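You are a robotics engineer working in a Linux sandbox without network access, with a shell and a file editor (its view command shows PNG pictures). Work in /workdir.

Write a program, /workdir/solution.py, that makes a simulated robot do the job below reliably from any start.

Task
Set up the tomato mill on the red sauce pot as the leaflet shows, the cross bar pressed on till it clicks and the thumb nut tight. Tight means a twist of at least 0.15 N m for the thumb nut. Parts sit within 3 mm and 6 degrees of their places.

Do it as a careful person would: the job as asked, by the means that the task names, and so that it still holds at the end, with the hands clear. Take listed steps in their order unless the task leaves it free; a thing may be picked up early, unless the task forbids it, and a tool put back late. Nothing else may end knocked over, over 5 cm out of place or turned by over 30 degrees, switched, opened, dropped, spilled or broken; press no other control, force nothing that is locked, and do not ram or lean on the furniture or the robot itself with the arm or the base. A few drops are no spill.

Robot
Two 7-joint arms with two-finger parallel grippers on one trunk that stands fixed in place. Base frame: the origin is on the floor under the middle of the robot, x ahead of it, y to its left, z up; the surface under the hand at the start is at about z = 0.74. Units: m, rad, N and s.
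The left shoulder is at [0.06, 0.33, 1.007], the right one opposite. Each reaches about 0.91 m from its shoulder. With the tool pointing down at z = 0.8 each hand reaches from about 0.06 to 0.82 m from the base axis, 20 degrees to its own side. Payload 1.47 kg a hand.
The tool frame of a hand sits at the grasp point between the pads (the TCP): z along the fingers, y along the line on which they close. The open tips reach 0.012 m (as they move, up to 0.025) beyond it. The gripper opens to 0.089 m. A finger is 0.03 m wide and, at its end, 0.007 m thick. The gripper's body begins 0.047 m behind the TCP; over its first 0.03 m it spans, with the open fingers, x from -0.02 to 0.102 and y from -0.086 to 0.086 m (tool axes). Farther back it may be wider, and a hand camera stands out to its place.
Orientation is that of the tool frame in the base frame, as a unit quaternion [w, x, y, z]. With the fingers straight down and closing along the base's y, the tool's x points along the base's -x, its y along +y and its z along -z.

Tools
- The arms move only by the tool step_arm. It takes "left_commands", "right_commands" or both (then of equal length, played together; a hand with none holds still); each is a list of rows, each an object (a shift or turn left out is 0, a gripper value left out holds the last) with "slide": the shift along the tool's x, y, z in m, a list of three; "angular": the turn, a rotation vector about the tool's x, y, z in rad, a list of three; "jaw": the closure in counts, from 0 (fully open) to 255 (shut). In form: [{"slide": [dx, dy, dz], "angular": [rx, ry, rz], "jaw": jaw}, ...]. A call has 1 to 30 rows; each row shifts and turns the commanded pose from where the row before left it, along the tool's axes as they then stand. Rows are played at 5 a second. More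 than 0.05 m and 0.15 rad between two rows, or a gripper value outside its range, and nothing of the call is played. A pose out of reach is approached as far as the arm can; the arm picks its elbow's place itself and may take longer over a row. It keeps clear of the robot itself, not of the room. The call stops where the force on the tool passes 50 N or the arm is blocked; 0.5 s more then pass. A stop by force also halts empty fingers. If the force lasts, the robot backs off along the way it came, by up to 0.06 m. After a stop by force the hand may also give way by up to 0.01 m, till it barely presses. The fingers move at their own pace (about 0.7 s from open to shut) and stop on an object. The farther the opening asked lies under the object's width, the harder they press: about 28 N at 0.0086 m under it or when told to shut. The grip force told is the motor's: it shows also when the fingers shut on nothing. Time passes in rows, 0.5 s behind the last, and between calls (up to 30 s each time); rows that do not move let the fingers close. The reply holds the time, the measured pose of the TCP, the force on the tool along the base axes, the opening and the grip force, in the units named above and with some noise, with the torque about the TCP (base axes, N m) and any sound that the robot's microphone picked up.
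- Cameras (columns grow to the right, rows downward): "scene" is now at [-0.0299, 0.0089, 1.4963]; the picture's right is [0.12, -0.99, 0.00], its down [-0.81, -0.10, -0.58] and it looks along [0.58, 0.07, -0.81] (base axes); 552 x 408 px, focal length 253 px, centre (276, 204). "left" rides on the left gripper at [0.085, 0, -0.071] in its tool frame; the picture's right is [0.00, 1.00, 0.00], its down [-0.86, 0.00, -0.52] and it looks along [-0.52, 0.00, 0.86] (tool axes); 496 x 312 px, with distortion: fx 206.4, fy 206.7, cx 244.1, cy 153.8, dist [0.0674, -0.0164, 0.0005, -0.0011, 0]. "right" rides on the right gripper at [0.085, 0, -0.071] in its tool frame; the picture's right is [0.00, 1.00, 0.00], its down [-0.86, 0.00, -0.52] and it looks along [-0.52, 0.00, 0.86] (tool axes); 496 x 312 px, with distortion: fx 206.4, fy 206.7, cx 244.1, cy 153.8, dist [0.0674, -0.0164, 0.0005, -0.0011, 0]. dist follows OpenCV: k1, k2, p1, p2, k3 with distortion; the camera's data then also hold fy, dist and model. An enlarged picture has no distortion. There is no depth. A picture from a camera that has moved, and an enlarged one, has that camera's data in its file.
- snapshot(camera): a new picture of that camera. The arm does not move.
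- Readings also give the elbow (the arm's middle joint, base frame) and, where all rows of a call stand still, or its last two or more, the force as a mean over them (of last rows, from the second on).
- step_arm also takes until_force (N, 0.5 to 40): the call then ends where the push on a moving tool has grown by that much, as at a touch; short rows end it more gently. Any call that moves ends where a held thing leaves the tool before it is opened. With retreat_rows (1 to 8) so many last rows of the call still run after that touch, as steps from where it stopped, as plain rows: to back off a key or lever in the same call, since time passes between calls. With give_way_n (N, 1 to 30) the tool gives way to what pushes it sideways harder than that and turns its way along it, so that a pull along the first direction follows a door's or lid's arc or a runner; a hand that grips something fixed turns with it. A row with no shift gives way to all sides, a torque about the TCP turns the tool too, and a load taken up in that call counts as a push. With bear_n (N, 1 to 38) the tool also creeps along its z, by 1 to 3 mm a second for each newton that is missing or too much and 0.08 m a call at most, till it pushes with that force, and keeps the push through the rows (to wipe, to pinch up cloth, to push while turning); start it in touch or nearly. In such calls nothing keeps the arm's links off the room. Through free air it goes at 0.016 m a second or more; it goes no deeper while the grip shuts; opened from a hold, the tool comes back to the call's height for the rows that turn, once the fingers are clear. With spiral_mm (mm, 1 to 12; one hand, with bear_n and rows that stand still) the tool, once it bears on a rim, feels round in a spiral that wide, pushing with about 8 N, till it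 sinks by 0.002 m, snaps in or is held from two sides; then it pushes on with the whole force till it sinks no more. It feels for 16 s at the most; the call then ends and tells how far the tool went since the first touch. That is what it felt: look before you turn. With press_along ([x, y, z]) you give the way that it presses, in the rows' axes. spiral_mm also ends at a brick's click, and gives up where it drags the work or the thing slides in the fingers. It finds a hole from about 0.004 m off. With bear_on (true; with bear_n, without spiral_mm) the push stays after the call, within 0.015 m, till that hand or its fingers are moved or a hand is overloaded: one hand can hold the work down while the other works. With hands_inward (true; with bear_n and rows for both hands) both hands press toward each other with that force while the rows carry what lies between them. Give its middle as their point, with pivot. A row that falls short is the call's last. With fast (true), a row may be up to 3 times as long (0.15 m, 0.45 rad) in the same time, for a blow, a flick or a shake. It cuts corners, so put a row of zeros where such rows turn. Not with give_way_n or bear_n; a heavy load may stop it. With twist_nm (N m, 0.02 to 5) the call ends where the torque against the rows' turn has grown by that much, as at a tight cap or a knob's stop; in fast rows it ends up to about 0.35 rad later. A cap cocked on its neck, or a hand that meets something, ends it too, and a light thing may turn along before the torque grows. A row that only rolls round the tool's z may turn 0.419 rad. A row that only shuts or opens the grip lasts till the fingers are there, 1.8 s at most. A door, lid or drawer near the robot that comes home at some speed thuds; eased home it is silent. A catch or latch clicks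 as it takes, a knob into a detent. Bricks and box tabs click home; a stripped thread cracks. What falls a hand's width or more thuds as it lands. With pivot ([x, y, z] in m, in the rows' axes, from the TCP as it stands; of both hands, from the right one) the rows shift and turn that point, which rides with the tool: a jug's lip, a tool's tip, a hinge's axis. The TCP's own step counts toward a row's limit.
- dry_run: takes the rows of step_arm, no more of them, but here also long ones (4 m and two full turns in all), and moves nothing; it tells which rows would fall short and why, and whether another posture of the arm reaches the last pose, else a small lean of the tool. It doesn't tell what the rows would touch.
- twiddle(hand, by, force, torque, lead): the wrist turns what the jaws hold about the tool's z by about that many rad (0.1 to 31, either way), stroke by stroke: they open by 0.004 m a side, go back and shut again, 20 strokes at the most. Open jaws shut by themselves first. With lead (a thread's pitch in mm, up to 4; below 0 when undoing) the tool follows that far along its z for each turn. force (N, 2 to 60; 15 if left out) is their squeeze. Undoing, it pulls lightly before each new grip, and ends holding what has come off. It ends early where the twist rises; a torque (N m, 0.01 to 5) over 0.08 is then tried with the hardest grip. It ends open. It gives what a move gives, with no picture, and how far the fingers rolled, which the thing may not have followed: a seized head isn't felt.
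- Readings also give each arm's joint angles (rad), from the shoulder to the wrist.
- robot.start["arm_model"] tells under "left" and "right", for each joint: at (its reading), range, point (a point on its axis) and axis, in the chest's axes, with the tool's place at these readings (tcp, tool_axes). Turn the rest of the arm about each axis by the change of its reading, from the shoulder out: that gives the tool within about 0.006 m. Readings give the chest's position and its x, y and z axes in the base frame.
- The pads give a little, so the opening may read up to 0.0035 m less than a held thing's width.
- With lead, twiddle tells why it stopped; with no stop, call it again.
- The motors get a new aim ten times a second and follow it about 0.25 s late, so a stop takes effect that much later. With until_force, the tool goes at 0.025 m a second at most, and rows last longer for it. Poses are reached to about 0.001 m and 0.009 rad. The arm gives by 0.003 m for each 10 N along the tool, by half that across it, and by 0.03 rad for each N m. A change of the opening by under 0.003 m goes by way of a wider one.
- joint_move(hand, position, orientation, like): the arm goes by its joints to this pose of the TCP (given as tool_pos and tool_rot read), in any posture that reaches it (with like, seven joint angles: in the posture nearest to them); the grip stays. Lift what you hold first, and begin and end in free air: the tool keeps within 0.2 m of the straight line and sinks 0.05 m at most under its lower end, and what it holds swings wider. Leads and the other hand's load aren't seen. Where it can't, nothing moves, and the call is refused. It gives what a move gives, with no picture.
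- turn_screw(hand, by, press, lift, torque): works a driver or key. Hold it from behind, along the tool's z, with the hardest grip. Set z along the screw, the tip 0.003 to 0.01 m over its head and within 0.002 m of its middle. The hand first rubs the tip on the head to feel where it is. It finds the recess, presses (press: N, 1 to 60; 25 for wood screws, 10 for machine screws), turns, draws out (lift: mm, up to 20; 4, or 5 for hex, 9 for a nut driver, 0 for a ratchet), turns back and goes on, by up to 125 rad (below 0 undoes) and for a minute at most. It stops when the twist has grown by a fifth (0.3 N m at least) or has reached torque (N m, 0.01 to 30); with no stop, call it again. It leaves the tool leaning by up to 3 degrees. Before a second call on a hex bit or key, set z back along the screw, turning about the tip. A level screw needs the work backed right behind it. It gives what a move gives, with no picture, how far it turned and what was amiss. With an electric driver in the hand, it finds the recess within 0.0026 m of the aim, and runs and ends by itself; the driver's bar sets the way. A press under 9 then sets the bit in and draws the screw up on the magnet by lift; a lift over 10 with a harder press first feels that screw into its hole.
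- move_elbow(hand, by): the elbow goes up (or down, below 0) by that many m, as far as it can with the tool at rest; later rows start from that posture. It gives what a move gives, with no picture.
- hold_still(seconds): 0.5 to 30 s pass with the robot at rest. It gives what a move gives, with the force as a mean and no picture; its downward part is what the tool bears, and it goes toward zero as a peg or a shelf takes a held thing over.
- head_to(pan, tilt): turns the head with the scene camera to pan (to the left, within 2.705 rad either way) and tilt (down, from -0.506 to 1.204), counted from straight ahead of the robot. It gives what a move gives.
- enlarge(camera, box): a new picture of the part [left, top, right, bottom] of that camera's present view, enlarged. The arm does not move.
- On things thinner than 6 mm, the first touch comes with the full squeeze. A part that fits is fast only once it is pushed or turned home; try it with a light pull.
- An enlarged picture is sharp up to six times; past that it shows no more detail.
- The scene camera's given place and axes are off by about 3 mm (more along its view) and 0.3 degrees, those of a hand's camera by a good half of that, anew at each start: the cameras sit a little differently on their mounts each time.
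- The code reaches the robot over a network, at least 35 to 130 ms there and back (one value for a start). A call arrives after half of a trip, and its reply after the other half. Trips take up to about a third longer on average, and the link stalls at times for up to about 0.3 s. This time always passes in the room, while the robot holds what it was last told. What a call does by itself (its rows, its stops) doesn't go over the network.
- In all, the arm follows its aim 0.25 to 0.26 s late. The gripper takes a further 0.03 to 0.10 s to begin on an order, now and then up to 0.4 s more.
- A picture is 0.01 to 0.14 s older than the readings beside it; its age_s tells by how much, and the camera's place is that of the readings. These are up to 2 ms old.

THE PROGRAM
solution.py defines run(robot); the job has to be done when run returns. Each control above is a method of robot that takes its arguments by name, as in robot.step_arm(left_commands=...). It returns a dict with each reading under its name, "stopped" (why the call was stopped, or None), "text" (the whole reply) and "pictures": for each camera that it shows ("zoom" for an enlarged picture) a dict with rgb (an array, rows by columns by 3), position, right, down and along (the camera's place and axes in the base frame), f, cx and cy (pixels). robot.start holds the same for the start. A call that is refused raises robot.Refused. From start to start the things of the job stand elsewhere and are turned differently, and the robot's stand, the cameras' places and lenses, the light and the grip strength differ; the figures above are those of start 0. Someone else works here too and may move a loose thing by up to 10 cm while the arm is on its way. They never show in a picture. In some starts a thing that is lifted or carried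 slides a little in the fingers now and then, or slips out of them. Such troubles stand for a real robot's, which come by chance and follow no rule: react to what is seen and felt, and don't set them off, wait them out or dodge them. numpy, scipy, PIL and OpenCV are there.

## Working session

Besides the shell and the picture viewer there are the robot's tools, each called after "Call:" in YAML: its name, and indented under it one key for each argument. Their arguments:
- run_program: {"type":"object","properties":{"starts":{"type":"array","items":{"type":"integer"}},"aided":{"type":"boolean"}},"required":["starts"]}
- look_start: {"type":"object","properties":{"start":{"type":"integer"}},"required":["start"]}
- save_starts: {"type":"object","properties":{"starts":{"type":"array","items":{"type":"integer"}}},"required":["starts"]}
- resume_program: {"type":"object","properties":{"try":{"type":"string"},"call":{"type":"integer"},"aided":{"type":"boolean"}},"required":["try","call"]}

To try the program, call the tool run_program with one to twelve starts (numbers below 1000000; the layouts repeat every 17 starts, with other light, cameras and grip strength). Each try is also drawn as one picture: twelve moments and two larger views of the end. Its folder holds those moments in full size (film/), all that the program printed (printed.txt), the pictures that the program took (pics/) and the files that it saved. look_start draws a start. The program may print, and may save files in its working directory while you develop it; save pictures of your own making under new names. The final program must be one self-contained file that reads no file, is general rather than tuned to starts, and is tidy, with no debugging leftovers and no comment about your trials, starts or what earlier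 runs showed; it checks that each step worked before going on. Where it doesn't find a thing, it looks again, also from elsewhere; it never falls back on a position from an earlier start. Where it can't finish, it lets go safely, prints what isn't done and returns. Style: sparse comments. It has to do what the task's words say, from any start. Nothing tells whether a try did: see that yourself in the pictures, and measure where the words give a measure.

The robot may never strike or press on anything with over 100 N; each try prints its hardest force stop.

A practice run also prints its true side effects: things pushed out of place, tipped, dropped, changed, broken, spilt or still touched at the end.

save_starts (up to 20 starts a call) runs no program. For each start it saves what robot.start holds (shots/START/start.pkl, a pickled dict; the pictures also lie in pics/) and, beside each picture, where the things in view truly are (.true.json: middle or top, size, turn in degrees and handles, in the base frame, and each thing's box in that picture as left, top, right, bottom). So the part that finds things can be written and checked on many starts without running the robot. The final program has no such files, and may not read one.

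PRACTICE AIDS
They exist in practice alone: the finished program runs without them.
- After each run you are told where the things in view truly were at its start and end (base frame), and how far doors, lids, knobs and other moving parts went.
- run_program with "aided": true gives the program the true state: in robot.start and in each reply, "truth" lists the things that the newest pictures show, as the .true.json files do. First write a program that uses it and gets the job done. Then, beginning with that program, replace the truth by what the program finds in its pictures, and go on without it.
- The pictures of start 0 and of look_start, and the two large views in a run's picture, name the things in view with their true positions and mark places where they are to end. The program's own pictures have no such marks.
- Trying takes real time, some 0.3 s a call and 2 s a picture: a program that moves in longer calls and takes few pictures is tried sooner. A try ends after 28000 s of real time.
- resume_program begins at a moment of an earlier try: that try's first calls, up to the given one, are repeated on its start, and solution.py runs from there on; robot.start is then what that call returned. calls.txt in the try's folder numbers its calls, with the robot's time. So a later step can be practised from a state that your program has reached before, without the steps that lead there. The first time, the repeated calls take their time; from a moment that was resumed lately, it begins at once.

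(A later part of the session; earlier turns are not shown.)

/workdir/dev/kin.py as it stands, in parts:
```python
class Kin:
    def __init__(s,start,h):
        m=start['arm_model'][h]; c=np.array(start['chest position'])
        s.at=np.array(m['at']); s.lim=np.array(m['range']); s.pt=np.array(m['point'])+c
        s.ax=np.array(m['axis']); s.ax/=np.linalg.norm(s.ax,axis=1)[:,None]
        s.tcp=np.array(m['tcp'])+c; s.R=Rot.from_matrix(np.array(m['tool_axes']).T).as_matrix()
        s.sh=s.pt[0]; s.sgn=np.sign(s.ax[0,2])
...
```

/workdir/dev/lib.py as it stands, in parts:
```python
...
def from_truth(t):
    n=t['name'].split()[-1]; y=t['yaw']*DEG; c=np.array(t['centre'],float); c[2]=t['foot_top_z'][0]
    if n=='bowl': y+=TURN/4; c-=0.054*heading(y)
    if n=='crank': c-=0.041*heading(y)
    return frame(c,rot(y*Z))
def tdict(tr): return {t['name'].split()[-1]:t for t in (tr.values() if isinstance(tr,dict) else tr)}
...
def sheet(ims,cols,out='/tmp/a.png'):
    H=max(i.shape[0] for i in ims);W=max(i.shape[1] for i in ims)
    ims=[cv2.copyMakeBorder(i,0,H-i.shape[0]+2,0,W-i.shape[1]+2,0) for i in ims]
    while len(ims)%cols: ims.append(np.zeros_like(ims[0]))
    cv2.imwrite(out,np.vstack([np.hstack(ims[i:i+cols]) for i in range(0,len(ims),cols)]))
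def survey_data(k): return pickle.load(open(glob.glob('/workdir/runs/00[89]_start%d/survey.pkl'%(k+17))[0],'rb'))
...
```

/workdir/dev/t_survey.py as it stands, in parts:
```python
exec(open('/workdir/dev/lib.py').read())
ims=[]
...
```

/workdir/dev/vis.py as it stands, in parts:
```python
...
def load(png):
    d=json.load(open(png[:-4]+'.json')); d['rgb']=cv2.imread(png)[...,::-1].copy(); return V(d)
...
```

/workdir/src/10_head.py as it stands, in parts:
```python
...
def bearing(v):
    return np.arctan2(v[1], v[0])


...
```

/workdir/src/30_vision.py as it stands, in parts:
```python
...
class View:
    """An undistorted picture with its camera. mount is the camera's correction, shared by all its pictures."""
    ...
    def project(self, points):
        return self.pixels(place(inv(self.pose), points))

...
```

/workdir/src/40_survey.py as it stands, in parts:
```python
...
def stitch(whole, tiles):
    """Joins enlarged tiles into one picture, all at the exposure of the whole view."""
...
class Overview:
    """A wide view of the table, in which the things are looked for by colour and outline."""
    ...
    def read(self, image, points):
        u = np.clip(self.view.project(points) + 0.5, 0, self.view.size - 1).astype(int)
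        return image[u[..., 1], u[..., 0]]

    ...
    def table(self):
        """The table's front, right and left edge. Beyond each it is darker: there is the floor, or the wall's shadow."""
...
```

```bash
cd /workdir; cat dev/exp.py; cat dev/run2.py; cat runs/008_start17/solution.py | tail -60
```

```text
Z=np.array([0,0,1.])
def U(a): return np.array([np.cos(a),np.sin(a),0.])
class A:
    def __init__(s,b,h):
        s.b=b;s.h=h;s.k=Kin(b.r.start,h);s.sync()
    def sync(s): s.p,s.R=s.b.pose(s.h)
    def jm(s,p,R,q3=0.):
        o=jm(s.b,s.h,np.array(p,float),R,q3); s.p,s.R=np.array(p,float),R; return o
    def go(s,p,R=None,step=0.04,still=0,**k):
        R=s.R if R is None else R
        rows=s.b.rows(s.p,s.R,p,R,step)+[{}]*still
        o=s.b.step(s.h,rows,**k); s.p,s.R=np.array(p,float),R
        if o['stopped'] or k: s.sync()
        return o
    def by(s,d,**k): return s.go(s.p+d,**k)
    def jaw(s,gap):
        o=s.b.step(s.h,[{'jaw':int(round(255*(1-gap/0.0889)))},{}]); s.rep('jaw'); return o
    def rep(s,tag):
        o=s.b.last;h=s.h
        extra=[l for l in o['text'].split('\n') if not any(l.startswith(k) for k in ('t:','left_','right_','chest','head','left joints','right joints'))]
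        print(tag,h,'t',o['t'],o[h+'_tool_pos'],'F',o[h+'_wrist_force'],'M',o[h+'_wrist_torque'],'gap',o[h+'_finger_gap'],o[h+'_grasp_force'],o['stopped'],extra)
    def hold(s,tag,t=1):
        s.b.last=s.b.r.hold_still(seconds=t); s.rep(tag)
LOG=[]
def look(b,cam,P,half,tag,names=()):
    if cam=='scene':
        pic=b.r.start['pictures']['scene'] if 'scene' in b.r.start['pictures'] else b.scene
        u=project(pic,P)[0]; d=(np.array(P)-pic['position'])@pic['along']; hh=half*pic['f']/d; hw=hh*552/408
        o=b.r.enlarge(camera='scene',box=[int(max(0,u[0]-hw)),int(max(0,u[1]-hh)),int(min(552,u[0]+hw)),int(min(408,u[1]+hh))])
    else: o=zoom2(b,cam,P,half)
    LOG.append((tag,cam,b.last,o['pictures']['zoom'],o.get('truth'))); pickle.dump(LOG,open('log.pkl','wb'))
    for t in o.get('truth',[]):
        if any(n in t['name'] for n in names): print('   ',tag,t['name'],t['centre'],'yaw',t['yaw'],'tilt',t['tilt'],t['foot_top_z'])
    return {t['name']:t for t in o.get('truth',[])}
def truth(b,P=None,half=0.15,show=(),tag=''):
    if P is None: o=b.r.snapshot(camera='scene')
    else:
        pic=b.scene; u=project(pic,P)[0]; d=(np.array(P)-pic['position'])@pic['along']; hh=half*pic['f']/d; hw=hh*552/408
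        o=b.r.enlarge(camera='scene',box=[int(max(0,u[0]-hw)),int(max(0,u[1]-hh)),int(min(552,u[0]+hw)),int(min(408,u[1]+hh))])
    if P is None: b.scene=o['pictures']['scene']
    T={t['name'].split()[-1]:t for t in o['truth']}
    for n in show:
        if n in T: t=T[n]; print('   ',tag,n,t['centre'],'yaw',t['yaw'],'tilt',t['tilt'],t['foot_top_z'])
    return T
def lower(a,z,step=0.003,fmax=3,tag='dn'):
    while a.p[2]>z+1e-4:
        a.by(-Z*min(step,a.p[2]-z),still=3)
        F=a.b.last[a.h+'_wrist_force']; print('  ',tag,a.b.last[a.h+'_tool_pos'],F,a.b.last[a.h+'_wrist_torque'],[l for l in a.b.last['text'].split('\n') if 'ound' in l or 'lick' in l or 'hear' in l])
        if F[2]>fmax: return False
    return True
def axis(T):
    t=T['bowl']; return np.array(t['centre'])*[1,1,0]-0.054*U(np.radians(t['yaw']+90))
def do_disc(b,Rr):
    T=truth(b,show=('pot','bowl','disc'))
    c=axis(T); print(c)
    d=np.array(T['disc']['centre']); 
    R=tool(0.3,np.radians(12)); tip=np.array([d[0],d[1],0.7465]); p=tip-R[:,2]*0.025
    Rr.jm(p+Z*0.1,R); Rr.jaw(0.035); Rr.go(p,still=2); Rr.jaw(0); Rr.by(Z*0.05)
    R2=tool(np.radians(-8),np.radians(12)); 
    Rr.go([0.42,-0.13,0.95])
    Rr.go(c+Z*0.95-R2[:,2]*0.025,R2); Rr.go([Rr.p[0],Rr.p[1],0.87],still=3)
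    T=truth(b,c+Z*0.9,show=('disc','bowl'),tag='over')
    e=np.array(T['disc']['centre']); Rr.by(np.r_[c[:2]-e[:2],0]-Z*0.018,still=2)
    lower(Rr,0.837)
    T=truth(b,c+Z*0.85,show=('disc','bowl'),tag='touch')
    Rr.jaw(0.03); Rr.by(Z*0.13)
    T=truth(b,c+Z*0.85,show=('disc','bowl','pot'),tag='done')
def do_paddle(b,Rr):
    T=truth(b,show=('paddle','disc'))
    c=np.array(T['disc']['centre'])*[1,1,0]
    Rr.go([0.55,-0.1,1.0])
    d=np.array([0.557,-0.391,0.74])
    R=tool(np.radians(-26+90)); p=d+Z*0.095
    Rr.jm(p+Z*0.1,R); Rr.jaw(0.035); Rr.go(p,still=2); Rr.jaw(0); Rr.by(Z*0.03)
    R2=tool(np.radians(0))
    Rr.go([0.557,-0.33,1.02])
    Rr.go(c+Z*1.02,R2); Rr.go(c+Z*0.945,still=3)
    T=truth(b,c+Z*0.9,show=('paddle','disc'),tag='over')
    e=np.array(T['paddle']['centre']); Rr.by(np.r_[c[:2]-e[:2],0.833-T['paddle']['foot_top_z'][0]],still=2)
    look(b,'right',c+Z*0.84,0.08,'plow')
    lower(Rr,Rr.p[2]-0.027)
    T=truth(b,c+Z*0.85,show=('paddle','disc','bowl'),tag='touch')
    Rr.jaw(0.03); Rr.by(Z*0.1)
    T=truth(b,c+Z*0.85,show=('paddle','disc','bowl'),tag='done')
    look(b,'right',c+Z*0.86,0.08,'paddle')
def do_spring(b,Rr):
    T=truth(b,show=('spring','paddle'))
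    c=np.array(T['paddle']['centre'])*[1,1,0]
    d=np.array([0.693,-0.247,0.74])
    R=tool(np.radians(0)); p=d+Z*0.040
    Rr.go([0.6,-0.15,1.0]); Rr.jm(p+Z*0.1,R); Rr.jaw(0.035); Rr.go(p,still=2); Rr.jaw(0); Rr.by(Z*0.03,still=2)
    look(b,'right',Rr.p-Z*0.02,0.03,'sp',('spring',))
    Rr.go([0.65,-0.15,1.0]); Rr.go(c+Z*1.0); Rr.go(c+Z*0.98,still=3)
    T=truth(b,c+Z*0.93,show=('paddle','spring'),tag='over')
    e=np.array(T['spring']['centre']); Rr.by(np.r_[c[:2]-e[:2],0.934-T['spring']['foot_top_z'][0]],still=2)
    look(b,'right',c+Z*0.93,0.04,'plow')
    lower(Rr,Rr.p[2]-0.083,step=0.006)
    T=truth(b,c+Z*0.85,show=('paddle','spring'),tag='touch')
    Rr.jaw(0.035); Rr.by(Z*0.1)
    T=truth(b,c+Z*0.85,show=('paddle','spring','bowl'),tag='done')
    look(b,'right',c+Z*0.88,0.06,'spring')
def do_bar(b,Rr):
    T=truth(b,show=('bar','paddle','bowl'))
    c=np.array(T['paddle']['centre'])*[1,1,0]; yb=np.radians(T['bowl']['yaw'])
    d=np.array([0.402,-0.346,0.74])
    R=tool(np.radians(26)); p=d+Z*0.0265
    Rr.go([0.55,-0.15,1.0]); Rr.jm(p+Z*0.1,R); Rr.jaw(0.04); Rr.go(p,still=2); Rr.jaw(0); Rr.by(Z*0.03,still=2)
    look(b,'right',Rr.p-Z*0.02,0.1,'bar',('bar',))
    Rr.go([0.45,-0.25,1.0]); Rr.go(c+Z*0.99,tool(yb)); Rr.go(c+Z*0.965,still=3)
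    T=truth(b,c+Z*0.93,show=('paddle','bar'),tag='over')
    e=np.array(T['bar']['centre']); Rr.by(np.r_[c[:2]-e[:2],0.934-T['bar']['foot_top_z'][0]],still=2)
    b.r.snapshot(camera='right')
    lower(Rr,Rr.p[2]-0.03,step=0.006)
    T=truth(b,c+Z*0.88,show=('paddle','bar','spring','bowl'),tag='mid')
    b.r.snapshot(camera='right')
    lower(Rr,Rr.p[2]-0.025,step=0.002,fmax=30)
    T=truth(b,c+Z*0.88,show=('paddle','bar','spring','bowl'),tag='touch')
    b.r.snapshot(camera='right')
def snd(b): return [l for l in b.last['text'].split('\n') if not any(l.startswith(k) for k in ('t:','left','right','chest','head','taken','stops so'))]
def do_bar(b,Rr):
    T=truth(b,show=('bar','paddle','bowl'))
    c=np.array(T['paddle']['centre'])*[1,1,0]; yb=np.radians(T['bowl']['yaw'])
    d=np.array(T['bar']['centre'])*[1,1,0]+Z*0.74
    R=tool(np.radians(T['bar']['yaw'])); p=d+Z*0.0262
    Rr.go([0.55,-0.15,1.0]); Rr.jm(p+Z*0.1,R); Rr.jaw(0.04); Rr.go(p,still=2); Rr.jaw(0); Rr.by(Z*0.03,still=2)
    look(b,'right',Rr.p-Z*0.02,0.1,'bar',('bar',))
    Rr.go([0.45,-0.25,1.0]); Rr.rep('up'); Rr.go(c+Z*0.99,tool(yb)); Rr.go(c+Z*0.965,still=3)
    T=truth(b,c+Z*0.93,show=('paddle','bar'),tag='over')
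    e=np.array(T['bar']['centre']); Rr.by(np.r_[c[:2]-e[:2],0.934-T['bar']['foot_top_z'][0]],still=2)
    Rr.by(-Z*0.024,step=0.006,still=2)
    for i in range(8):
        b.step('right',[{'slide':[0,0,0.001]}]*3+[{}]*2,give_way_n=1); Rr.sync(); print(Rr.p,b.last['right_wrist_force'],b.last['right_wrist_torque'],snd(b))
        if b.last['right_wrist_force'][2]>8: break
    T=truth(b,c+Z*0.88,show=('paddle','bar','spring','bowl'),tag='mid')
    truth(b,c-U(yb)*0.103+Z*0.9,half=0.025);truth(b,c+U(yb)*0.103+Z*0.9,half=0.025)
    for F in (4,8,12,16):
        b.step('right',[{}]*8,bear_n=F); Rr.sync(); print(F,Rr.p,b.last['right_wrist_force'],b.last['right_wrist_torque'],snd(b))
    T=truth(b,c+Z*0.88,show=('paddle','bar','spring','bowl'),tag='touch')
    truth(b,c-U(yb)*0.103+Z*0.9,half=0.025);truth(b,c+U(yb)*0.103+Z*0.9,half=0.025)
def meas(a): return a.b.pose(a.h)[0]
def trim(a,xy,n=4,tol=0.00025):
    for i in range(n):
        e=np.r_[np.array(xy)[:2]-meas(a)[:2],0]
        if np.linalg.norm(e)<tol: break
        a.by(e*0.8,still=1)
def peck(a,xy,zfree,zpass,pts):
    for d in pts:
        t=np.array(xy)[:2]+np.array(d)/1000
        a.go(np.r_[t,zfree],still=1); a.go(np.r_[t,zpass-0.0005],step=0.002,still=3)
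        p=meas(a); F=a.b.last[a.h+'_wrist_force']; print('peck',d,p,F,a.b.last[a.h+'_wrist_torque'],snd(a.b))
        if p[2]<zpass+0.001: return t
        a.go(np.r_[t,zfree])
HEX=[(0,0)]+[(round(r*np.cos(a),1),round(r*np.sin(a),1)) for r,n in ((1,6),(2,12)) for a in np.arange(n)*2*np.pi/n]
def do_bar(b,Rr):
    T=truth(b,show=('bar','paddle','bowl'))
    c=np.array(T['paddle']['centre'])*[1,1,0]; yb=np.radians(T['bowl']['yaw'])
    d=np.array(T['bar']['centre'])*[1,1,0]+Z*0.74
    R=tool(np.radians(T['bar']['yaw'])); p=d+Z*0.0262
    Rr.go([0.55,-0.15,1.0]); Rr.jm(p+Z*0.1,R); Rr.jaw(0.04); Rr.go(p,still=2); Rr.jaw(0); Rr.by(Z*0.03,still=2)
    Rr.go([0.45,-0.25,1.0]); Rr.rep('up'); Rr.go(c+Z*0.99,tool(yb)); Rr.go(c+Z*0.965,still=3)
    T=truth(b,c+Z*0.93,show=('paddle','bar'),tag='over')
    e=np.array(T['bar']['centre']); h=meas(Rr)[2]-e[2]+0.004; xy=meas(Rr)+c-e; print('h',h)
    Rr.go(np.r_[xy[:2],0.934+h],still=1); Rr.go(np.r_[xy[:2],0.908+h],step=0.006,still=2)
    look(b,'right',c+Z*0.915,0.02,'hole')
    t=peck(Rr,xy,0.908+h,0.903+h,HEX)
    T=truth(b,c+Z*0.88,show=('paddle','bar','spring','bowl'),tag='mid')
    comply(Rr,0.886+h,11,n=32,dz=0.0015)
    T=truth(b,c+Z*0.88,show=('paddle','bar','spring','bowl'),tag='touch')
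    truth(b,c-U(yb)*0.103+Z*0.9,half=0.025);truth(b,c+U(yb)*0.103+Z*0.9,half=0.025)
def comply(a,zend,fmax,n=30,dz=0.001):
    for i in range(n):
        F=np.array(a.b.last[a.h+'_wrist_force']); M=np.array(a.b.last[a.h+'_wrist_torque'])
        d=np.r_[F[:2]*0.00015*(np.linalg.norm(F[:2])>1),-dz*(F[2]<fmax)]
        a.go(a.p+d,Rz(M[2]*0.045*(abs(M[2])>0.04))@a.R,still=3)
        p,R=a.b.pose(a.h); print('c',p,round(np.degrees(np.arctan2(R[1,0],R[0,0])),2),a.b.last[a.h+'_wrist_force'],a.b.last[a.h+'_wrist_torque'],snd(a.b))
        if p[2]<zend or 'snap' in a.b.last['text']: break

def do_crank(b,Rr):
    Rr.jaw(0.04); Rr.by(Z*0.09)
    T=truth(b,show=('crank','paddle','bar'))
    c=np.array(T['paddle']['centre'])*[1,1,0]; yp=np.radians(T['paddle']['yaw']); yc=np.radians(T['crank']['yaw'])
    hole=np.array(T['crank']['centre'])*[1,1,0]+Z*0.74-0.041*U(yc)
    R=tool(yc); p=hole+U(yc)*0.008+Z*0.0265
    Rr.jm([0.45,-0.2,1.0],R,0.6); Rr.jm(p+Z*0.1,R,0.7); Rr.jaw(0.04); Rr.go(p,still=2); Rr.jaw(0); Rr.by(Z*0.03,still=2); Rr.hold('crank')
    look(b,'right',Rr.p-Z*0.02,0.05,'crank',('crank',))
    y2=yp-np.pi/2
    Rr.jm([0.40,-0.2,1.0],R,0.6); Rr.rep('up'); Rr.jm(c+U(y2)*0.008+Z*0.99,tool(y2)); Rr.by(-Z*0.025,still=3)
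    T=truth(b,c+Z*0.93,show=('paddle','crank'),tag='over')
    e=np.array(T['crank']['centre'])-0.041*U(np.radians(T['crank']['yaw'])); h=meas(Rr)[2]-T['crank']['foot_top_z'][0]; xy=meas(Rr)+c-e; print('h',h)
    xy=peck(Rr,xy,0.933+h,0.9275+h,[(1.5*u,1.5*v) for u,v in HEX]); Rr.go(np.r_[xy[:2],0.920+h],step=0.004,still=2); Rr.rep('at')
    look(b,'right',c+Z*0.925,0.02,'hole')
    t=peck(Rr,xy,0.919+h,0.9135+h,HEX)
    T=truth(b,c+Z*0.88,show=('paddle','crank'),tag='mid')
    comply(Rr,0.905+h,5,n=9,dz=0.0015)
    T=truth(b,c+Z*0.88,show=('paddle','crank','bowl'),tag='touch')
    look(b,'right',c+Z*0.92,0.02,'hole')
    Rr.jaw(0.04); Rr.by(Z*0.09)
    T=truth(b,c+Z*0.88,show=('paddle','crank','bowl'),tag='done')

def do_nut(b,Rr):
    T=truth(b,show=('nut','paddle','crank'))
    c=np.array(T['paddle']['centre'])*[1,1,0]
    d=np.array(T['nut']['centre'])*[1,1,0]+Z*0.74
    R=tool(np.radians(13)); p=d+Z*0.029
    Rr.jm([0.55,-0.15,1.0],R,0.2); Rr.jm(p+Z*0.1,R,0.2); Rr.jaw(0.04); Rr.go(p,still=2); Rr.jaw(0); Rr.by(Z*0.03,still=2)
    look(b,'right',Rr.p-Z*0.02,0.03,'nut',('nut',))
    Rr.jm([0.55,-0.15,1.0],R,0.2); Rr.rep('up'); Rr.jm(c+Z*0.99,tool(np.radians(90))); Rr.by(-Z*0.022,still=3)
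    T=truth(b,c+Z*0.93,show=('paddle','nut'),tag='over')
    e=np.array(T['nut']['centre']); h=meas(Rr)[2]-T['nut']['foot_top_z'][0]; xy=meas(Rr)+c-e; print('h',h)
    Rr.go(np.r_[xy[:2],0.933+h],still=2); look(b,'right',c+Z*0.935,0.02,'hole')
    lower(Rr,0.92+h,step=0.0015,fmax=3)
    T=truth(b,c+Z*0.88,show=('paddle','crank','nut'),tag='mid')
    L=A(b,'left'); phi=np.radians(120); R=tool(phi+np.pi,np.radians(85)); p=c+U(phi)*0.095+Z*0.94
    L.jm(p+U(phi)*0.08+Z*0.02,R); L.jaw(0); L.go(p,still=2); L.rep('post'); b.r.snapshot(camera='left')
    for i in range(6):
        b.last=b.r.twiddle(hand='right',by=9,lead=1,torque=0.25); Rr.sync(); Rr.rep('tw')
        T=truth(b,c+Z*0.88,show=('paddle','crank','nut','bowl'),tag='tw')
        look(b,'left',c+Z*0.925,0.04,'hole'); L.rep('L')
        if 'fingers rolled: 9' not in b.last['text'] and 'fingers rolled: 8.9' not in b.last['text']: print(b.last['text']); break
def run(robot):
    b=B(robot); L=A(b,'left'); Rr=A(b,'right')
    L.jm([0.30,0.42,1.28],tool(0.2))
    p,R=b.pose('right')
    if p[1]<-0.3: Rr.go([p[0],-0.29,p[2]+0.05])
    Rr.jm([0.30,-0.28,1.28],tool(0.1),0.3)
    T=truth(b)
    pickle.dump(T,open('truth.pkl','wb'))
    def ctr(n): return np.array(T[n]['centre'])*[1,1,0]+Z*0.74
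    H=np.array([0.45,-0.13,1.08])
    for y in (0,1.5,-1.5):
        Rr.jm([0.635,-0.185,0.9],tool(y),0.3); look(b,'right',[0.635,-0.185,0.75],0.1,'board')
    for n,tcp,half,cz in (('paddle',0.125,0.06,0.06),):
        c=ctr(n); yaw=np.radians(T[n]['yaw']) if n in('crank','bar') else 0.3
        g=c-(0.025*U(yaw) if n=='crank' else 0)+Z*tcp
        for dy in ((1.7,3.0) if n=='disc' else (1.5,)):
            y=yaw+dy if yaw+dy<2.6 or n=='disc' else yaw-dy
            Rr.jm(c+Z*(0.1+2*cz),tool(y if y<2.8 else -2.0),0.5); look(b,'right',c+Z*cz,half*1.3,n+'_table')
        Rr.jm(g+Z*0.08,tool(yaw),0.5); look(b,'right',c+Z*cz,half*1.3,n+'_table')
        Rr.jaw(0.04); Rr.go(g,still=2); Rr.jaw(0); Rr.by(Z*0.08)
        Rr.jm(H,tool(0),0.3); P=H-Z*(tcp-cz)
        look(b,'right',P,half*1.3,n+'_hand')
        RL=tool(-np.pi/2+0.2,np.radians(88)); al=RL@np.array([-0.517,0,0.856]); W=Rot.from_rotvec(RL[:,1]*-0.58).as_matrix()
        if W[:,2]@al<-0.3: W=W.T
        P=H-W[:,2]*(tcp-cz); L.jm(P-al*0.24-RL@CAM_T,RL)
        for y in (0,1.57,2.6,-1.57):
            Rr.go(H,W@tool(y),still=3); look(b,'left',P+(0.04*W@U(y) if n=='crank' else 0),half,n+'_side')
        look(b,'left',P-W[:,2]*0.035,0.03,'paddle_side'); look(b,'left',P+W[:,2]*0.03,0.03,'paddle_side'); Rr.go(H,tool(0))
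        Rr.jm(g+Z*0.08,tool(yaw),0.5); Rr.go(g+Z*0.0005,still=2); Rr.jaw(0.04); Rr.by(Z*0.12)
def tool(psi,tilt=0.):
    return down(psi+np.pi,tilt)
def jm(b,h,p,R,q3=0.):
    k=Kin(b.r.start,h); q=k.ik(p,R,q3)
    if q is None: print('no ik',p); return None
    b.last=o=b.r.joint_move(hand=h,position=[float(x) for x in p],orientation=R2q(R),like=q.tolist())
    pm,Rm=b.pose(h)
    print(h,'jm err mm',np.round((pm-p)*1000,1),'mrad',np.round(Rot.from_matrix(Rm@R.T).as_rotvec()*1000,1),np.round(o[h+'_joint angles']-q,2),o['stopped'],'t',o['t'])
    return o
Z=np.array([0,0,1.])
def U(a): return np.array([np.cos(a),np.sin(a),0.])
class A:
    def __init__(s,b,h):
        s.b=b;s.h=h;s.k=Kin(b.r.start,h);s.sync()
    def sync(s): s.p,s.R=s.b.pose(s.h)
    def jm(s,p,R,q3=0.):
        o=jm(s.b,s.h,np.array(p,float),R,q3); s.p,s.R=np.array(p,float),R; return o
    def go(s,p,R=None,step=0.04,still=0,**k):
        R=s.R if R is None else R
        rows=s.b.rows(s.p,s.R,p,R,step)+[{}]*still
        o=s.b.step(s.h,rows,**k); s.p,s.R=np.array(p,float),R
        if o['stopped'] or k: s.sync()
        return o
    def by(s,d,**k): return s.go(s.p+d,**k)
    def jaw(s,gap):
        o=s.b.step(s.h,[{'jaw':int(round(255*(1-gap/0.0889)))},{}]); s.rep('jaw'); return o
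    def rep(s,tag):
        o=s.b.last;h=s.h
        extra=[l for l in o['text'].split('\n') if not any(l.startswith(k) for k in ('t:','left_','right_','chest','head','left joints','right joints'))]
        print(tag,h,'t',o['t'],o[h+'_tool_pos'],'F',o[h+'_wrist_force'],'M',o[h+'_wrist_torque'],'gap',o[h+'_finger_gap'],o[h+'_grasp_force'],o['stopped'],extra)
    def hold(s,tag,t=1):
        s.b.last=s.b.r.hold_still(seconds=t); s.rep(tag)
LOG=[]
def look(b,cam,P,half,tag,names=()):
    if cam=='scene':
        pic=b.r.start['pictures']['scene'] if 'scene' in b.r.start['pictures'] else b.scene
        u=project(pic,P)[0]; d=(np.array(P)-pic['position'])@pic['along']; hh=half*pic['f']/d; hw=hh*552/408
        o=b.r.enlarge(camera='scene',box=[int(max(0,u[0]-hw)),int(max(0,u[1]-hh)),int(min(552,u[0]+hw)),int(min(408,u[1]+hh))])
    else: o=zoom2(b,cam,P,half)
    LOG.append((tag,cam,b.last,o['pictures']['zoom'],o.get('truth'))); pickle.dump(LOG,open('log.pkl','wb'))
    for t in o.get('truth',[]):
        if any(n in t['name'] for n in names): print('   ',tag,t['name'],t['centre'],'yaw',t['yaw'],'tilt',t['tilt'],t['foot_top_z'])
    return {t['name']:t for t in o.get('truth',[])}
def run(robot):
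    b=B(robot); L=A(b,'left'); Rr=A(b,'right')
    L.jm([0.30,0.42,1.28],tool(0.2))
    p,R=b.pose('right')
    if p[1]<-0.3: Rr.go([p[0],-0.29,p[2]+0.05])
    Rr.jm([0.30,-0.31,1.30],tool(0.1))
    o=robot.head_to(pan=0.0,tilt=0.93); print(o['pictures'].keys(), [l for l in o['text'].split('\n') if 'press' in l or 'stop' in l])
    o=robot.snapshot(camera='scene'); pic=o['pictures']['scene']; out=dict(full=pic,truth={t['name']:t for t in o['truth']},tiles=[])
    U_=project(pic,[[x,y,z] for x in (0.25,0.9) for y in (-0.68,0.55) for z in (0.74,0.86)])
    lo=np.maximum(U_.min(0),0); hi=np.minimum(U_.max(0),[552,408])
    w=pic['f']*0.6; h=w*408/552
    nx,ny=int(np.ceil((hi[0]-lo[0])/w)),int(np.ceil((hi[1]-lo[1])/h)); print(nx,ny)
    for y in np.linspace(lo[1],hi[1]-h,ny):
        for x in np.linspace(lo[0],hi[0]-w,nx):
            o=robot.enlarge(camera='scene',box=[int(x),int(y),int(x+w),int(y+h)]); out['tiles'].append(o['pictures']['zoom'])
            out['truth'].update({t['name']:t for t in o['truth']})
    pickle.dump(out,open('survey.pkl','wb'))
```

View /workdir/start0/pics/000_scene.png

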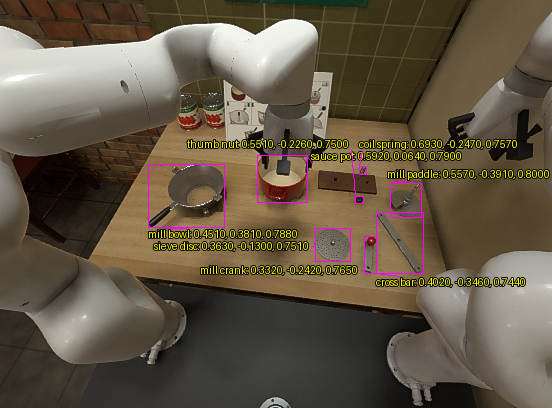

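```bash
cd /workdir; cat > /tmp/t.py <<'E'
exec(open('/workdir/dev/lib.py').read())
ims=[]
for k in range(17):
    s=survey_data(k); TR=tdict(s['truth']); v=View(stitch(s['full'],s['tiles'])); o=Overview(v); tb=o.table()
    print('L%d'%k,'edge %.3f'%tb[1],' '.join('%s(%.0f,%.0f,y%.0f%s)'%(n[:3],*(from_truth(TR[n])[:2,3]*1000),bearing(from_truth(TR[n])[:,0])/DEG,(' t%d'%TR[n]['tilt'] if TR[n]['tilt']>1 else '')+(' z%d'%(TR[n]['foot_top_z'][0]*1000) if TR[n]['foot_top_z'][0]>0.7415 else '')) for n in ('pot','bowl','disc','paddle','spring','bar','crank','nut') if n in TR))
    if k==0: print(list(TR)); print(TR['pot'])
    u=v.project(np.array([[0.95,0.6,0.8],[0.25,-0.6,0.74],[0.25,0.55,0.74]])).astype(int)
    im=v.rgb[max(u[0,1],0):u[1,1],max(u[2,0],0):u[1,0],::-1]; im=cv2.resize(im,(520,250),interpolation=cv2.INTER_AREA); cv2.putText(im,str(k),(3,15),0,0.5,(0,255,255),1); ims.append(im)
sheet(ims,3)
s=pickle.load(open('shots/0/start.pkl','rb')); print(s['arm_model']['right']); print(s.keys())
for k in range(17):
    s=pickle.load(open('shots/%d/start.pkl'%k,'rb')); print(k,s['left_tool_pos'],s['right_tool_pos'],s['chest position'],np.round(s['right_tool_rot'],2),s['right_elbow'])
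E
rm -f /tmp/a.png; OMP_NUM_THREADS=1 python3 /tmp/t.py
```

```text
L0 edge -0.484 pot(592,63,y-6) bow(498,354,y151) dis(363,-130,y104) pad(557,-391,y154) spr(693,-247,y87) bar(402,-346,y26) cra(291,-238,y-6) nut(550,-226,y13)
['pot', 'bowl', 'disc', 'paddle', 'spring', 'crank', 'bar', 'nut']
{'name': 'sauce pot', 'centre': [0.592, 0.063, 0.79], 'size': [0.249, 0.18, 0.1], 'yaw': -6.0, 'tilt': 0, 'foot_top_z': [0.74, 0.84]}
L1 edge -0.474 pot(664,75,y-1) bow(616,327,y87) dis(422,-63,y69) pad(573,-414,y-94) spr(758,-272,y-109 z752) bar(578,-361,y-26) cra(602,-191,y-1) nut(629,-101,y-59)
L2 edge -0.475 pot(610,80,y0) bow(589,351,y42) dis(551,-104,y21) pad(654,-380,y-128) spr(781,-213,y-88) bar(490,-361,y0) cra(515,-294,y111) nut(585,-258,y55)
L3 edge -0.528 pot(616,65,y-3) bow(629,332,y35) dis(528,-174,y13) pad(648,-401,y-93) spr(730,-92,y43) bar(632,-466,y-16) cra(420,-76,y85) nut(783,-338,y-44)
L4 edge -0.536 pot(579,31,y1) bow(497,303,y115) dis(442,-164,y-44) pad(582,-494,y22 t6) spr(726,-334,y-17) bar(527,-424,y-14) cra(441,-354,y56) nut(360,-21,y-124)
L5 edge -0.479 pot(630,80,y-7) bow(528,358,y118) dis(421,-124,y177) pad(598,-362,y-143 t8) spr(603,-64,y-97) bar(568,-406,y-33) cra(602,-152,y155) nut(465,-229,y-76)
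L6 edge -0.580 pot(554,-28,y-1) bow(458,325,y-33) dis(489,-217,y-33) pad(625,-427,y-166) spr(676,-145,y6) bar(537,-542,y179) cra(492,-376,y-113) nut(286,-394,y163)
L7 edge -0.533 pot(571,41,y-4) bow(620,317,y40) dis(367,-194,y66) pad(344,-374,y-60 t8) spr(528,-86,y-158) bar(487,-386,y10) cra(727,-463,y138) nut(805,-43,y-124)
L8 edge -0.475 pot(560,80,y0) bow(620,378,y-163) dis(321,-35,y87) pad(714,-102,y-87) spr(585,-319,y6 t90) bar(527,-352,y1) cra(413,-447,y156) nut(331,-206,y-146)
L9 edge -0.684 pot(686,-107,y-5) bow(637,155,y6) dis(564,-305,y-16) pad(724,-577,y94) spr(546,-560,y-168) bar(579,-619,y-9) cra(623,-419,y-108) nut(724,-241,y-67)
L10 edge -0.584 pot(459,29,y-171) bow(558,316,y23) dis(368,-165,y103) pad(731,-277,y-147 t17) spr(527,-545,y64) bar(359,-451,y171) cra(450,-321,y-161) nut(497,-255,y-174)
L11 edge -0.526 pot(548,32,y-176) bow(667,420,y-161) dis(471,-175,y63) pad(773,-405,y-79) spr(703,-241,y86 t90) bar(558,-444,y2) cra(433,-347,y6) nut(675,-303,y163)
L12 edge -0.480 pot(725,113,y180) bow(507,376,y23) dis(475,-65,y-133) pad(814,-62,y-151 t17) spr(698,-289,y-1 t90) bar(646,-320,y-4) cra(464,-220,y0) nut(574,-380,y-8)
L13 edge -0.578 pot(650,-28,y-95) bow(524,355,y-46) dis(359,-106,y-16) pad(493,-520,y-80) spr(657,-312,y-106 z752) bar(345,-396,y-9) cra(524,-240,y-158) nut(478,-91,y-143)
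L14 edge -0.479 pot(548,92,y0) bow(576,371,y162) dis(392,-121,y72) pad(685,-115,y-2 z751) spr(494,-165,y-54) bar(575,-398,y-164) cra(473,-265,y-10) nut(829,-189,y-72)
L15 edge -0.579 pot(635,8,y4) bow(490,243,y85) dis(397,-293,y75) pad(716,-175,y93 t8) spr(665,-266,y-134 z752) bar(640,-426,y-10) cra(413,-35,y-173) nut(518,-525,y156)
L16 edge -0.535 pot(533,78,y-4) bow(482,361,y18) dis(438,-149,y51) pad(714,-351,y-6 t3) spr(495,-420,y32 z748) bar(436,-408,y-14) cra(440,-264,y-136) nut(639,-481,y21)
{'at': [-1.08856, -0.47246, 0.7381, 1.93766, 0.31119, 1.56556, 2.73231], 'range': [[-3.05433, 3.05433], [-2.02458, 2.05949], [-3.05433, 3.05433], [-0.05236, 3.15905], [-3.05433, 3.05433], [-1.65806, 3.10669], [-3.05433, 3.05433]], 'point': [[0.06, -0.33, 0.0], [0.06, -0.33, 0.0], [-0.0018, -0.2119, 0.2609], [0.0455, -0.2261, 0.2786], [0.3695, -0.3408, 0.3506], [0.3695, -0.3408, 0.3506], [0.4392, -0.3711, 0.2536]], 'axis': [[0.0, 0.0, 1.0], [0.8859, 0.4638, 0.0], [-0.211, 0.4031, 0.8905], [0.3774, 0.8739, -0.3062], [0.9174, -0.398, -0.0052], [0.398, 0.9174, -0.0001], [0.0, 0.0, -1.0]], 'slides': [False, False, False, False, False, False, False], 'tcp': [0.4392, -0.3711, 0.1038], 'tool_axes': [[-1.0, 0.0, 0.0], [0.0, 1.0, 0.0], [0.0, 0.0, -1.0]]}
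dict_keys(['stopped', 'text', 't', 'left_tool_pos', 'left_tool_rot', 'left_wrist_force', 'left_wrist_torque', 'left_finger_gap', 'left_grasp_force', 'left_joint angles', 'left_elbow', 'right_tool_pos', 'right_tool_rot', 'right_wrist_force', 'right_wrist_torque', 'right_finger_gap', 'right_grasp_force', 'right_joint angles', 'right_elbow', 'chest position', 'chest axes', 'head pan, tilt', 'pictures', 'arm_model'])
0 [0.3903, 0.035, 1.0679] [0.4391, -0.3712, 1.1108] [-0.0001, -0.0001, 1.0068] [0. 0. 1. 0.] [0.0443, -0.2253, 1.2869]
1 [0.4587, 0.0618, 0.9891] [0.4226, -0.3266, 1.0559] [-0.0001, -0.0001, 1.0071] [0. 0. 1. 0.] [0.0287, -0.1709, 1.2552]
2 [0.4431, 0.134, 1.0334] [0.344, -0.1875, 1.1058] [0.0, -0.0001, 1.0069] [0. 0. 1. 0.] [-0.0355, -0.3651, 1.2882]
3 [0.3869, 0.0601, 1.0882] [0.3849, -0.2572, 1.0641] [-0.0, -0.0001, 1.007] [0. 0. 1. 0.] [-0.0103, -0.4183, 1.2802]
4 [0.4536, 0.0917, 1.0343] [0.4391, -0.3503, 1.046] [0.0, -0.0001, 1.007] [0. 0. 1. 0.] [0.0334, -0.2208, 1.2813]
5 [0.4402, 0.1429, 1.0654] [0.3734, -0.2735, 1.1068] [0.0001, -0.0002, 1.007] [0. 0. 1. 0.] [-0.0098, -0.1424, 1.2292]
6 [0.4877, 0.0658, 1.0306] [0.4768, -0.3744, 1.0699] [0.0, -0.0002, 1.007] [0. 0. 1. 0.] [0.0665, -0.2602, 1.2945]
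7 [0.454, 0.0902, 1.0509] [0.4091, -0.3006, 1.088] [-0.0001, -0.0, 1.007] [0. 0. 1. 0.] [0.022, -0.1579, 1.2457]
8 [0.3834, 0.0799, 1.0854] [0.4334, -0.2838, 1.0108] [-0.0001, -0.0001, 1.0068] [0. 0. 1. 0.] [0.0231, -0.1696, 1.2566]
9 [0.4605, -0.0463, 0.989] [0.3731, -0.5209, 1.1173] [-0.0001, -0.0001, 1.0071] [0. 0. 1. 0.] [0.0408, -0.2612, 1.2981]
10 [0.3882, -0.0521, 1.0799] [0.4585, -0.4479, 1.0464] [-0.0001, 0.0, 1.0072] [0. 0. 1. 0.] [0.087, -0.2357, 1.2905]
11 [0.4623, 0.0238, 1.0961] [0.476, -0.4019, 1.0472] [-0.0, 0.0, 1.0069] [0. 0. 1. 0.] [0.0706, -0.2757, 1.2988]
12 [0.3827, 0.0842, 1.1021] [0.3458, -0.1842, 1.1166] [-0.0001, -0.0001, 1.0071] [0. 0. 1. 0.] [-0.0323, -0.3617, 1.2893]
13 [0.4626, 0.0127, 1.0547] [0.3759, -0.3581, 1.0788] [0.0, -0.0002, 1.0071] [0. 0. 1. 0.] [-0.0034, -0.1821, 1.2567]
14 [0.4746, 0.1236, 1.0345] [0.338, -0.1976, 1.018] [-0.0001, -0.0001, 1.007] [0. 0. 1. 0.] [-0.0529, -0.371, 1.2815]
15 [0.4628, 0.0141, 1.0337] [0.4812, -0.3594, 1.0347] [0.0, 0.0001, 1.007] [0. 0. 1. 0.] [0.0673, -0.252, 1.2933]
16 [0.4629, 0.0049, 1.0383] [0.4063, -0.4061, 1.1103] [-0.0001, -0.0, 1.0071] [0. 0. 1. 0.] [0.0467, -0.1933, 1.2693]
```

View /tmp/a.png

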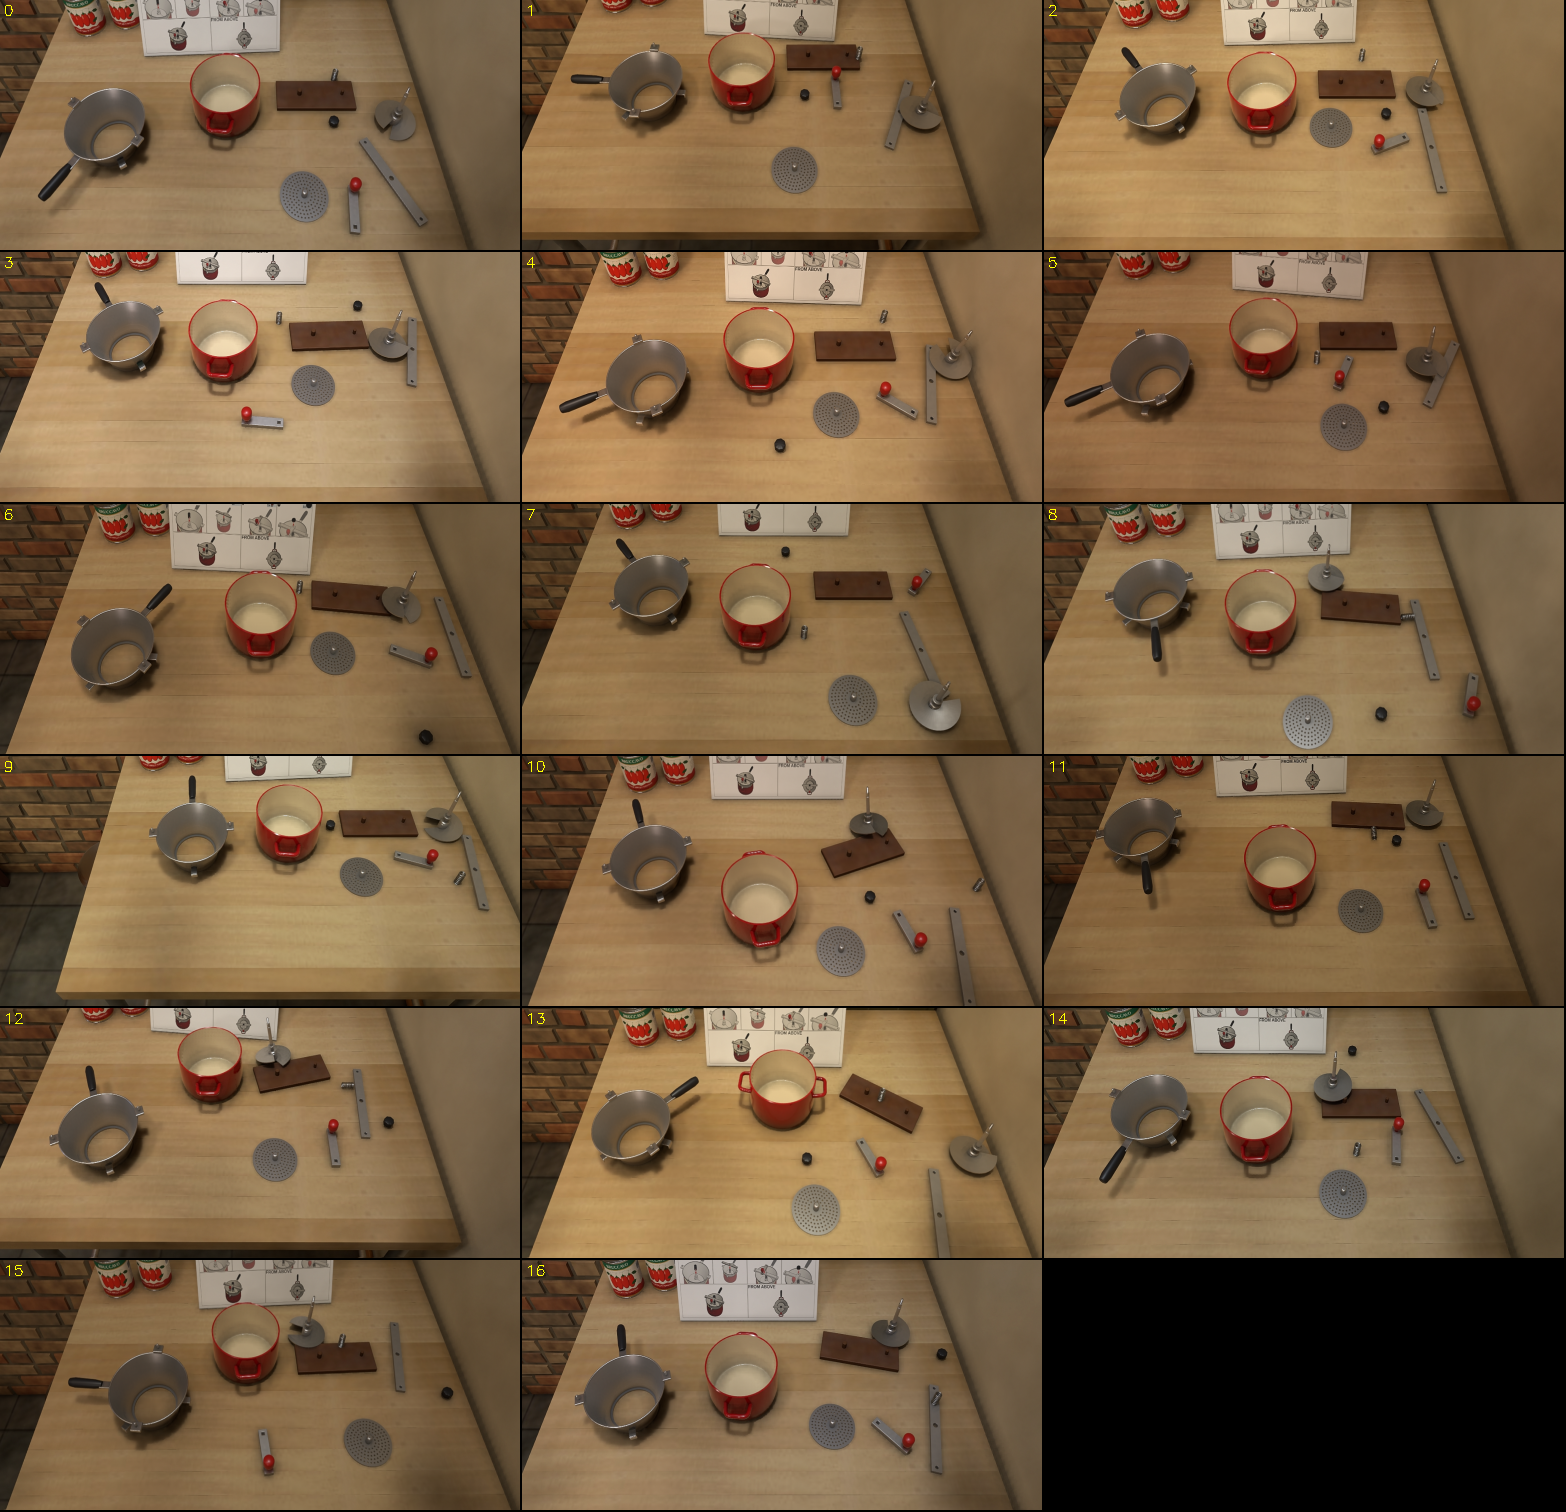

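```bash
cd /workdir; df -h . | tail -1; du -sh runs; ls runs | tr '\n' ' '; echo; ls runs/020*/ runs/020*/pics | head -40; cat runs/020*/printed.txt | cut -c1-260 | tail -32; grep -h "left t\|jaw left\|lift" runs/00[1-7]*/printed.txt | cut -c1-220 | head -20
```

```text
/dev/vda        252G  1.7G   80G   3% /
276M	runs
002_start0 003_start0 004_start0 005_start0 006_start0 007_start0 007_start17 008_start17 008_start18 008_start19 008_start20 008_start21 008_start22 009_start23 009_start24 009_start25 009_start26 009_start27 009_start28 009_start29 009_start30 009_start31 009_start32 009_start33 010_start17 011_start17 012_start17 013_start17 014_start17 015_start17 016_start17 017_start17 018_start17 019_start17 020_start17 021_start29 022_start29 023_start17 024_start34 
runs/020_start17/:
calls.txt
film
film.png
log.pkl
pics
printed.txt
solution.py

runs/020_start17/pics:
137_scene.json
137_scene.png
138_scene.json
138_scene.png
150_zoom.json
150_zoom.png
153_zoom.json
153_zoom.png
160_zoom.json
160_zoom.png
171_zoom.json
171_zoom.png
172_zoom.json
172_zoom.png
173_zoom.json
173_zoom.png
176_scene.json
176_scene.png
185_zoom.json
185_zoom.png
189_zoom.json
189_zoom.png
194_zoom.json
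194_zoom.png
197_zoom.json
197_zoom.png
208_zoom.json
208_zoom.png
209_zoom.json
209_zoom.png
L left t 393.2 [0.5456, 0.1459, 0.9407] F [-0.3, -0.3, -1.0] M [0.01, -0.02, 0.0] gap 0.0 18.1 None ['fingers rolled: 9.006', 'strokes: 5']
tw right t 430.6 [0.5906, 0.0605, 0.9454] F [-0.6, -0.3, -0.3] M [0.0, 0.0, 0.03] gap 0.0378 0.0 the twist at the wrist rose to the torque asked for ['fingers rolled: 6.545', 'strokes: 5', 'stopped: the twist at the wrist rose to the torque asked for']
    tw paddle [0.591, 0.061, 0.871] yaw -140.0 tilt 0 [0.811, 0.932]
    tw crank [0.561, 0.09, 0.931] yaw 136.0 tilt 0 [0.905, 0.956]
    tw nut [0.591, 0.062, 0.928] yaw 135.0 tilt 0 [0.918, 0.937]
    tw bowl [0.539, 0.068, 0.852] yaw 83.0 tilt 0 [0.804, 0.901]
L left t 430.6 [0.5458, 0.1459, 0.9406] F [0.4, 0.8, 0.2] M [0.02, -0.04, 0.01] gap 0.0 17.7 the twist at the wrist rose to the torque asked for ['fingers rolled: 6.545', 'strokes: 5', 'stopped: the twist at the wrist rose to the torque asked for']
t: 430.6
left_tool_pos: [0.5458, 0.1459, 0.9406]
left_tool_rot: [0.337, 0.638, -0.37, 0.586]
left_wrist_force: [0.4, 0.8, 0.2]
left_mean force: [0.06, 0.1, -0.24]
left_wrist_torque: [0.02, -0.04, 0.01]
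left_finger_gap: 0.0
left_grasp_force: 17.7
left_joint angles: [-0.105, 0.159, 0.087, 2.461, 1.972, 1.237, -2.674]
left_elbow: [0.1548, 0.3352, 1.2901]
right_tool_pos: [0.5906, 0.0605, 0.9454]
right_tool_rot: [-0.012, 0.974, -0.227, -0.012]
right_wrist_force: [-0.6, -0.3, -0.3]
right_mean force: [0.16, -0.17, -0.03]
right_wrist_torque: [0.0, 0.0, 0.03]
right_finger_gap: 0.0378
right_grasp_force: 0.0
right_joint angles: [0.609, 0.712, 0.024, 1.089, 0.019, 1.339, 1.08]
right_elbow: [0.2505, -0.1964, 1.1939]
chest position: [-0.0, -0.0001, 1.007]
chest axes: [[1.0, 0.0, 0.0], [0.0, 1.0, 0.0], [0.0, 0.0, 1.0]]
head pan, tilt: [0.124, 0.955]
fingers rolled: 6.545
strokes: 5
stopped: the twist at the wrist rose to the torque asked for
jaw left t 3.3 [0.3888, 0.3566, 0.9493] F [0.2, -0.8, 0.2] M [0.01, 0.02, 0.03] gap 0.0401 0.0 None []
at left t 6.0 [0.4052, 0.3576, 0.814] F [-0.6, 0.1, -0.9] M [0.02, -0.02, -0.01] gap 0.0401 0.1 None []
jaw left t 7.3 [0.4054, 0.3573, 0.8151] F [1.5, 0.1, -0.2] M [-0.01, -0.48, 0.06] gap 0.0047 26.8 None []
lifted left t 10.3 [0.406, 0.3567, 0.844] F [0.4, 0.4, -4.1] M [-0.04, 0.27, -0.02] gap 0.0044 26.6 None []
    bowl_lifted mill bowl [0.451, 0.38, 0.817] yaw 61.0 tilt 2 [0.76, 0.873]
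over left t 14.9 [0.4137, 0.3267, 0.9528] F [0.6, 0.7, -0.1] M [-0.01, 0.0, 0.04] gap 0.0 22.4 None []
jaw left t 3.4 [0.3893, 0.3567, 0.9493] F [0.2, -0.8, 0.2] M [0.01, 0.02, 0.03] gap 0.0401 0.0 None []
at left t 6.2 [0.4058, 0.3573, 0.8145] F [-0.6, 0.3, -0.6] M [-0.01, 0.02, -0.03] gap 0.0401 0.1 None []
jaw left t 8.4 [0.405, 0.3567, 0.8143] F [-2.0, 0.9, 3.7] M [-0.32, -0.65, 0.01] gap 0.005 26.4 None []
lifted left t 12.1 [0.4071, 0.3565, 0.8447] F [0.8, -1.1, -3.7] M [-0.05, 0.24, 0.0] gap 0.0046 26.8 None []
    bowl_lifted mill bowl [0.452, 0.38, 0.817] yaw 60.0 tilt 3 [0.76, 0.874]
up left t 13.2 [0.4072, 0.3565, 0.8729] F [-1.0, 0.2, -1.7] M [0.04, -0.08, -0.03] gap 0.0127 2.7 None []
    bowl_lifted mill bowl [0.459, 0.374, 0.803] yaw 55.0 tilt 12 [0.725, 0.881]
up left t 14.3 [0.4063, 0.3559, 0.8893] F [0.1, -0.3, -0.7] M [0.04, 0.02, -0.01] gap 0.0 22.4 stopped in row 2 (left hand): the held thing left the tool; the commanded pose is now the measured one ['stopped in row 2 (le
    bowl_lifted mill bowl [0.465, 0.358, 0.788] yaw 106.0 tilt 0 [0.74, 0.837]
up left t 15.3 [0.4058, 0.3558, 0.916] F [0.3, -0.4, -0.7] M [0.0, 0.0, 0.02] gap 0.0 23.1 None []
    bowl_lifted mill bowl [0.465, 0.358, 0.788] yaw 106.0 tilt 0 [0.74, 0.837]
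up left t 16.4 [0.4061, 0.3549, 0.9425] F [-0.7, -0.2, -0.1] M [0.03, 0.02, 0.0] gap 0.0 22.3 None []
    bowl_lifted mill bowl [0.465, 0.358, 0.788] yaw 106.0 tilt 0 [0.74, 0.837]
wait left t 19.9 [0.4064, 0.3548, 0.9424] F [-0.6, -0.8, 0.0] M [0.0, 0.01, 0.02] gap 0.0 22.2 None []
```

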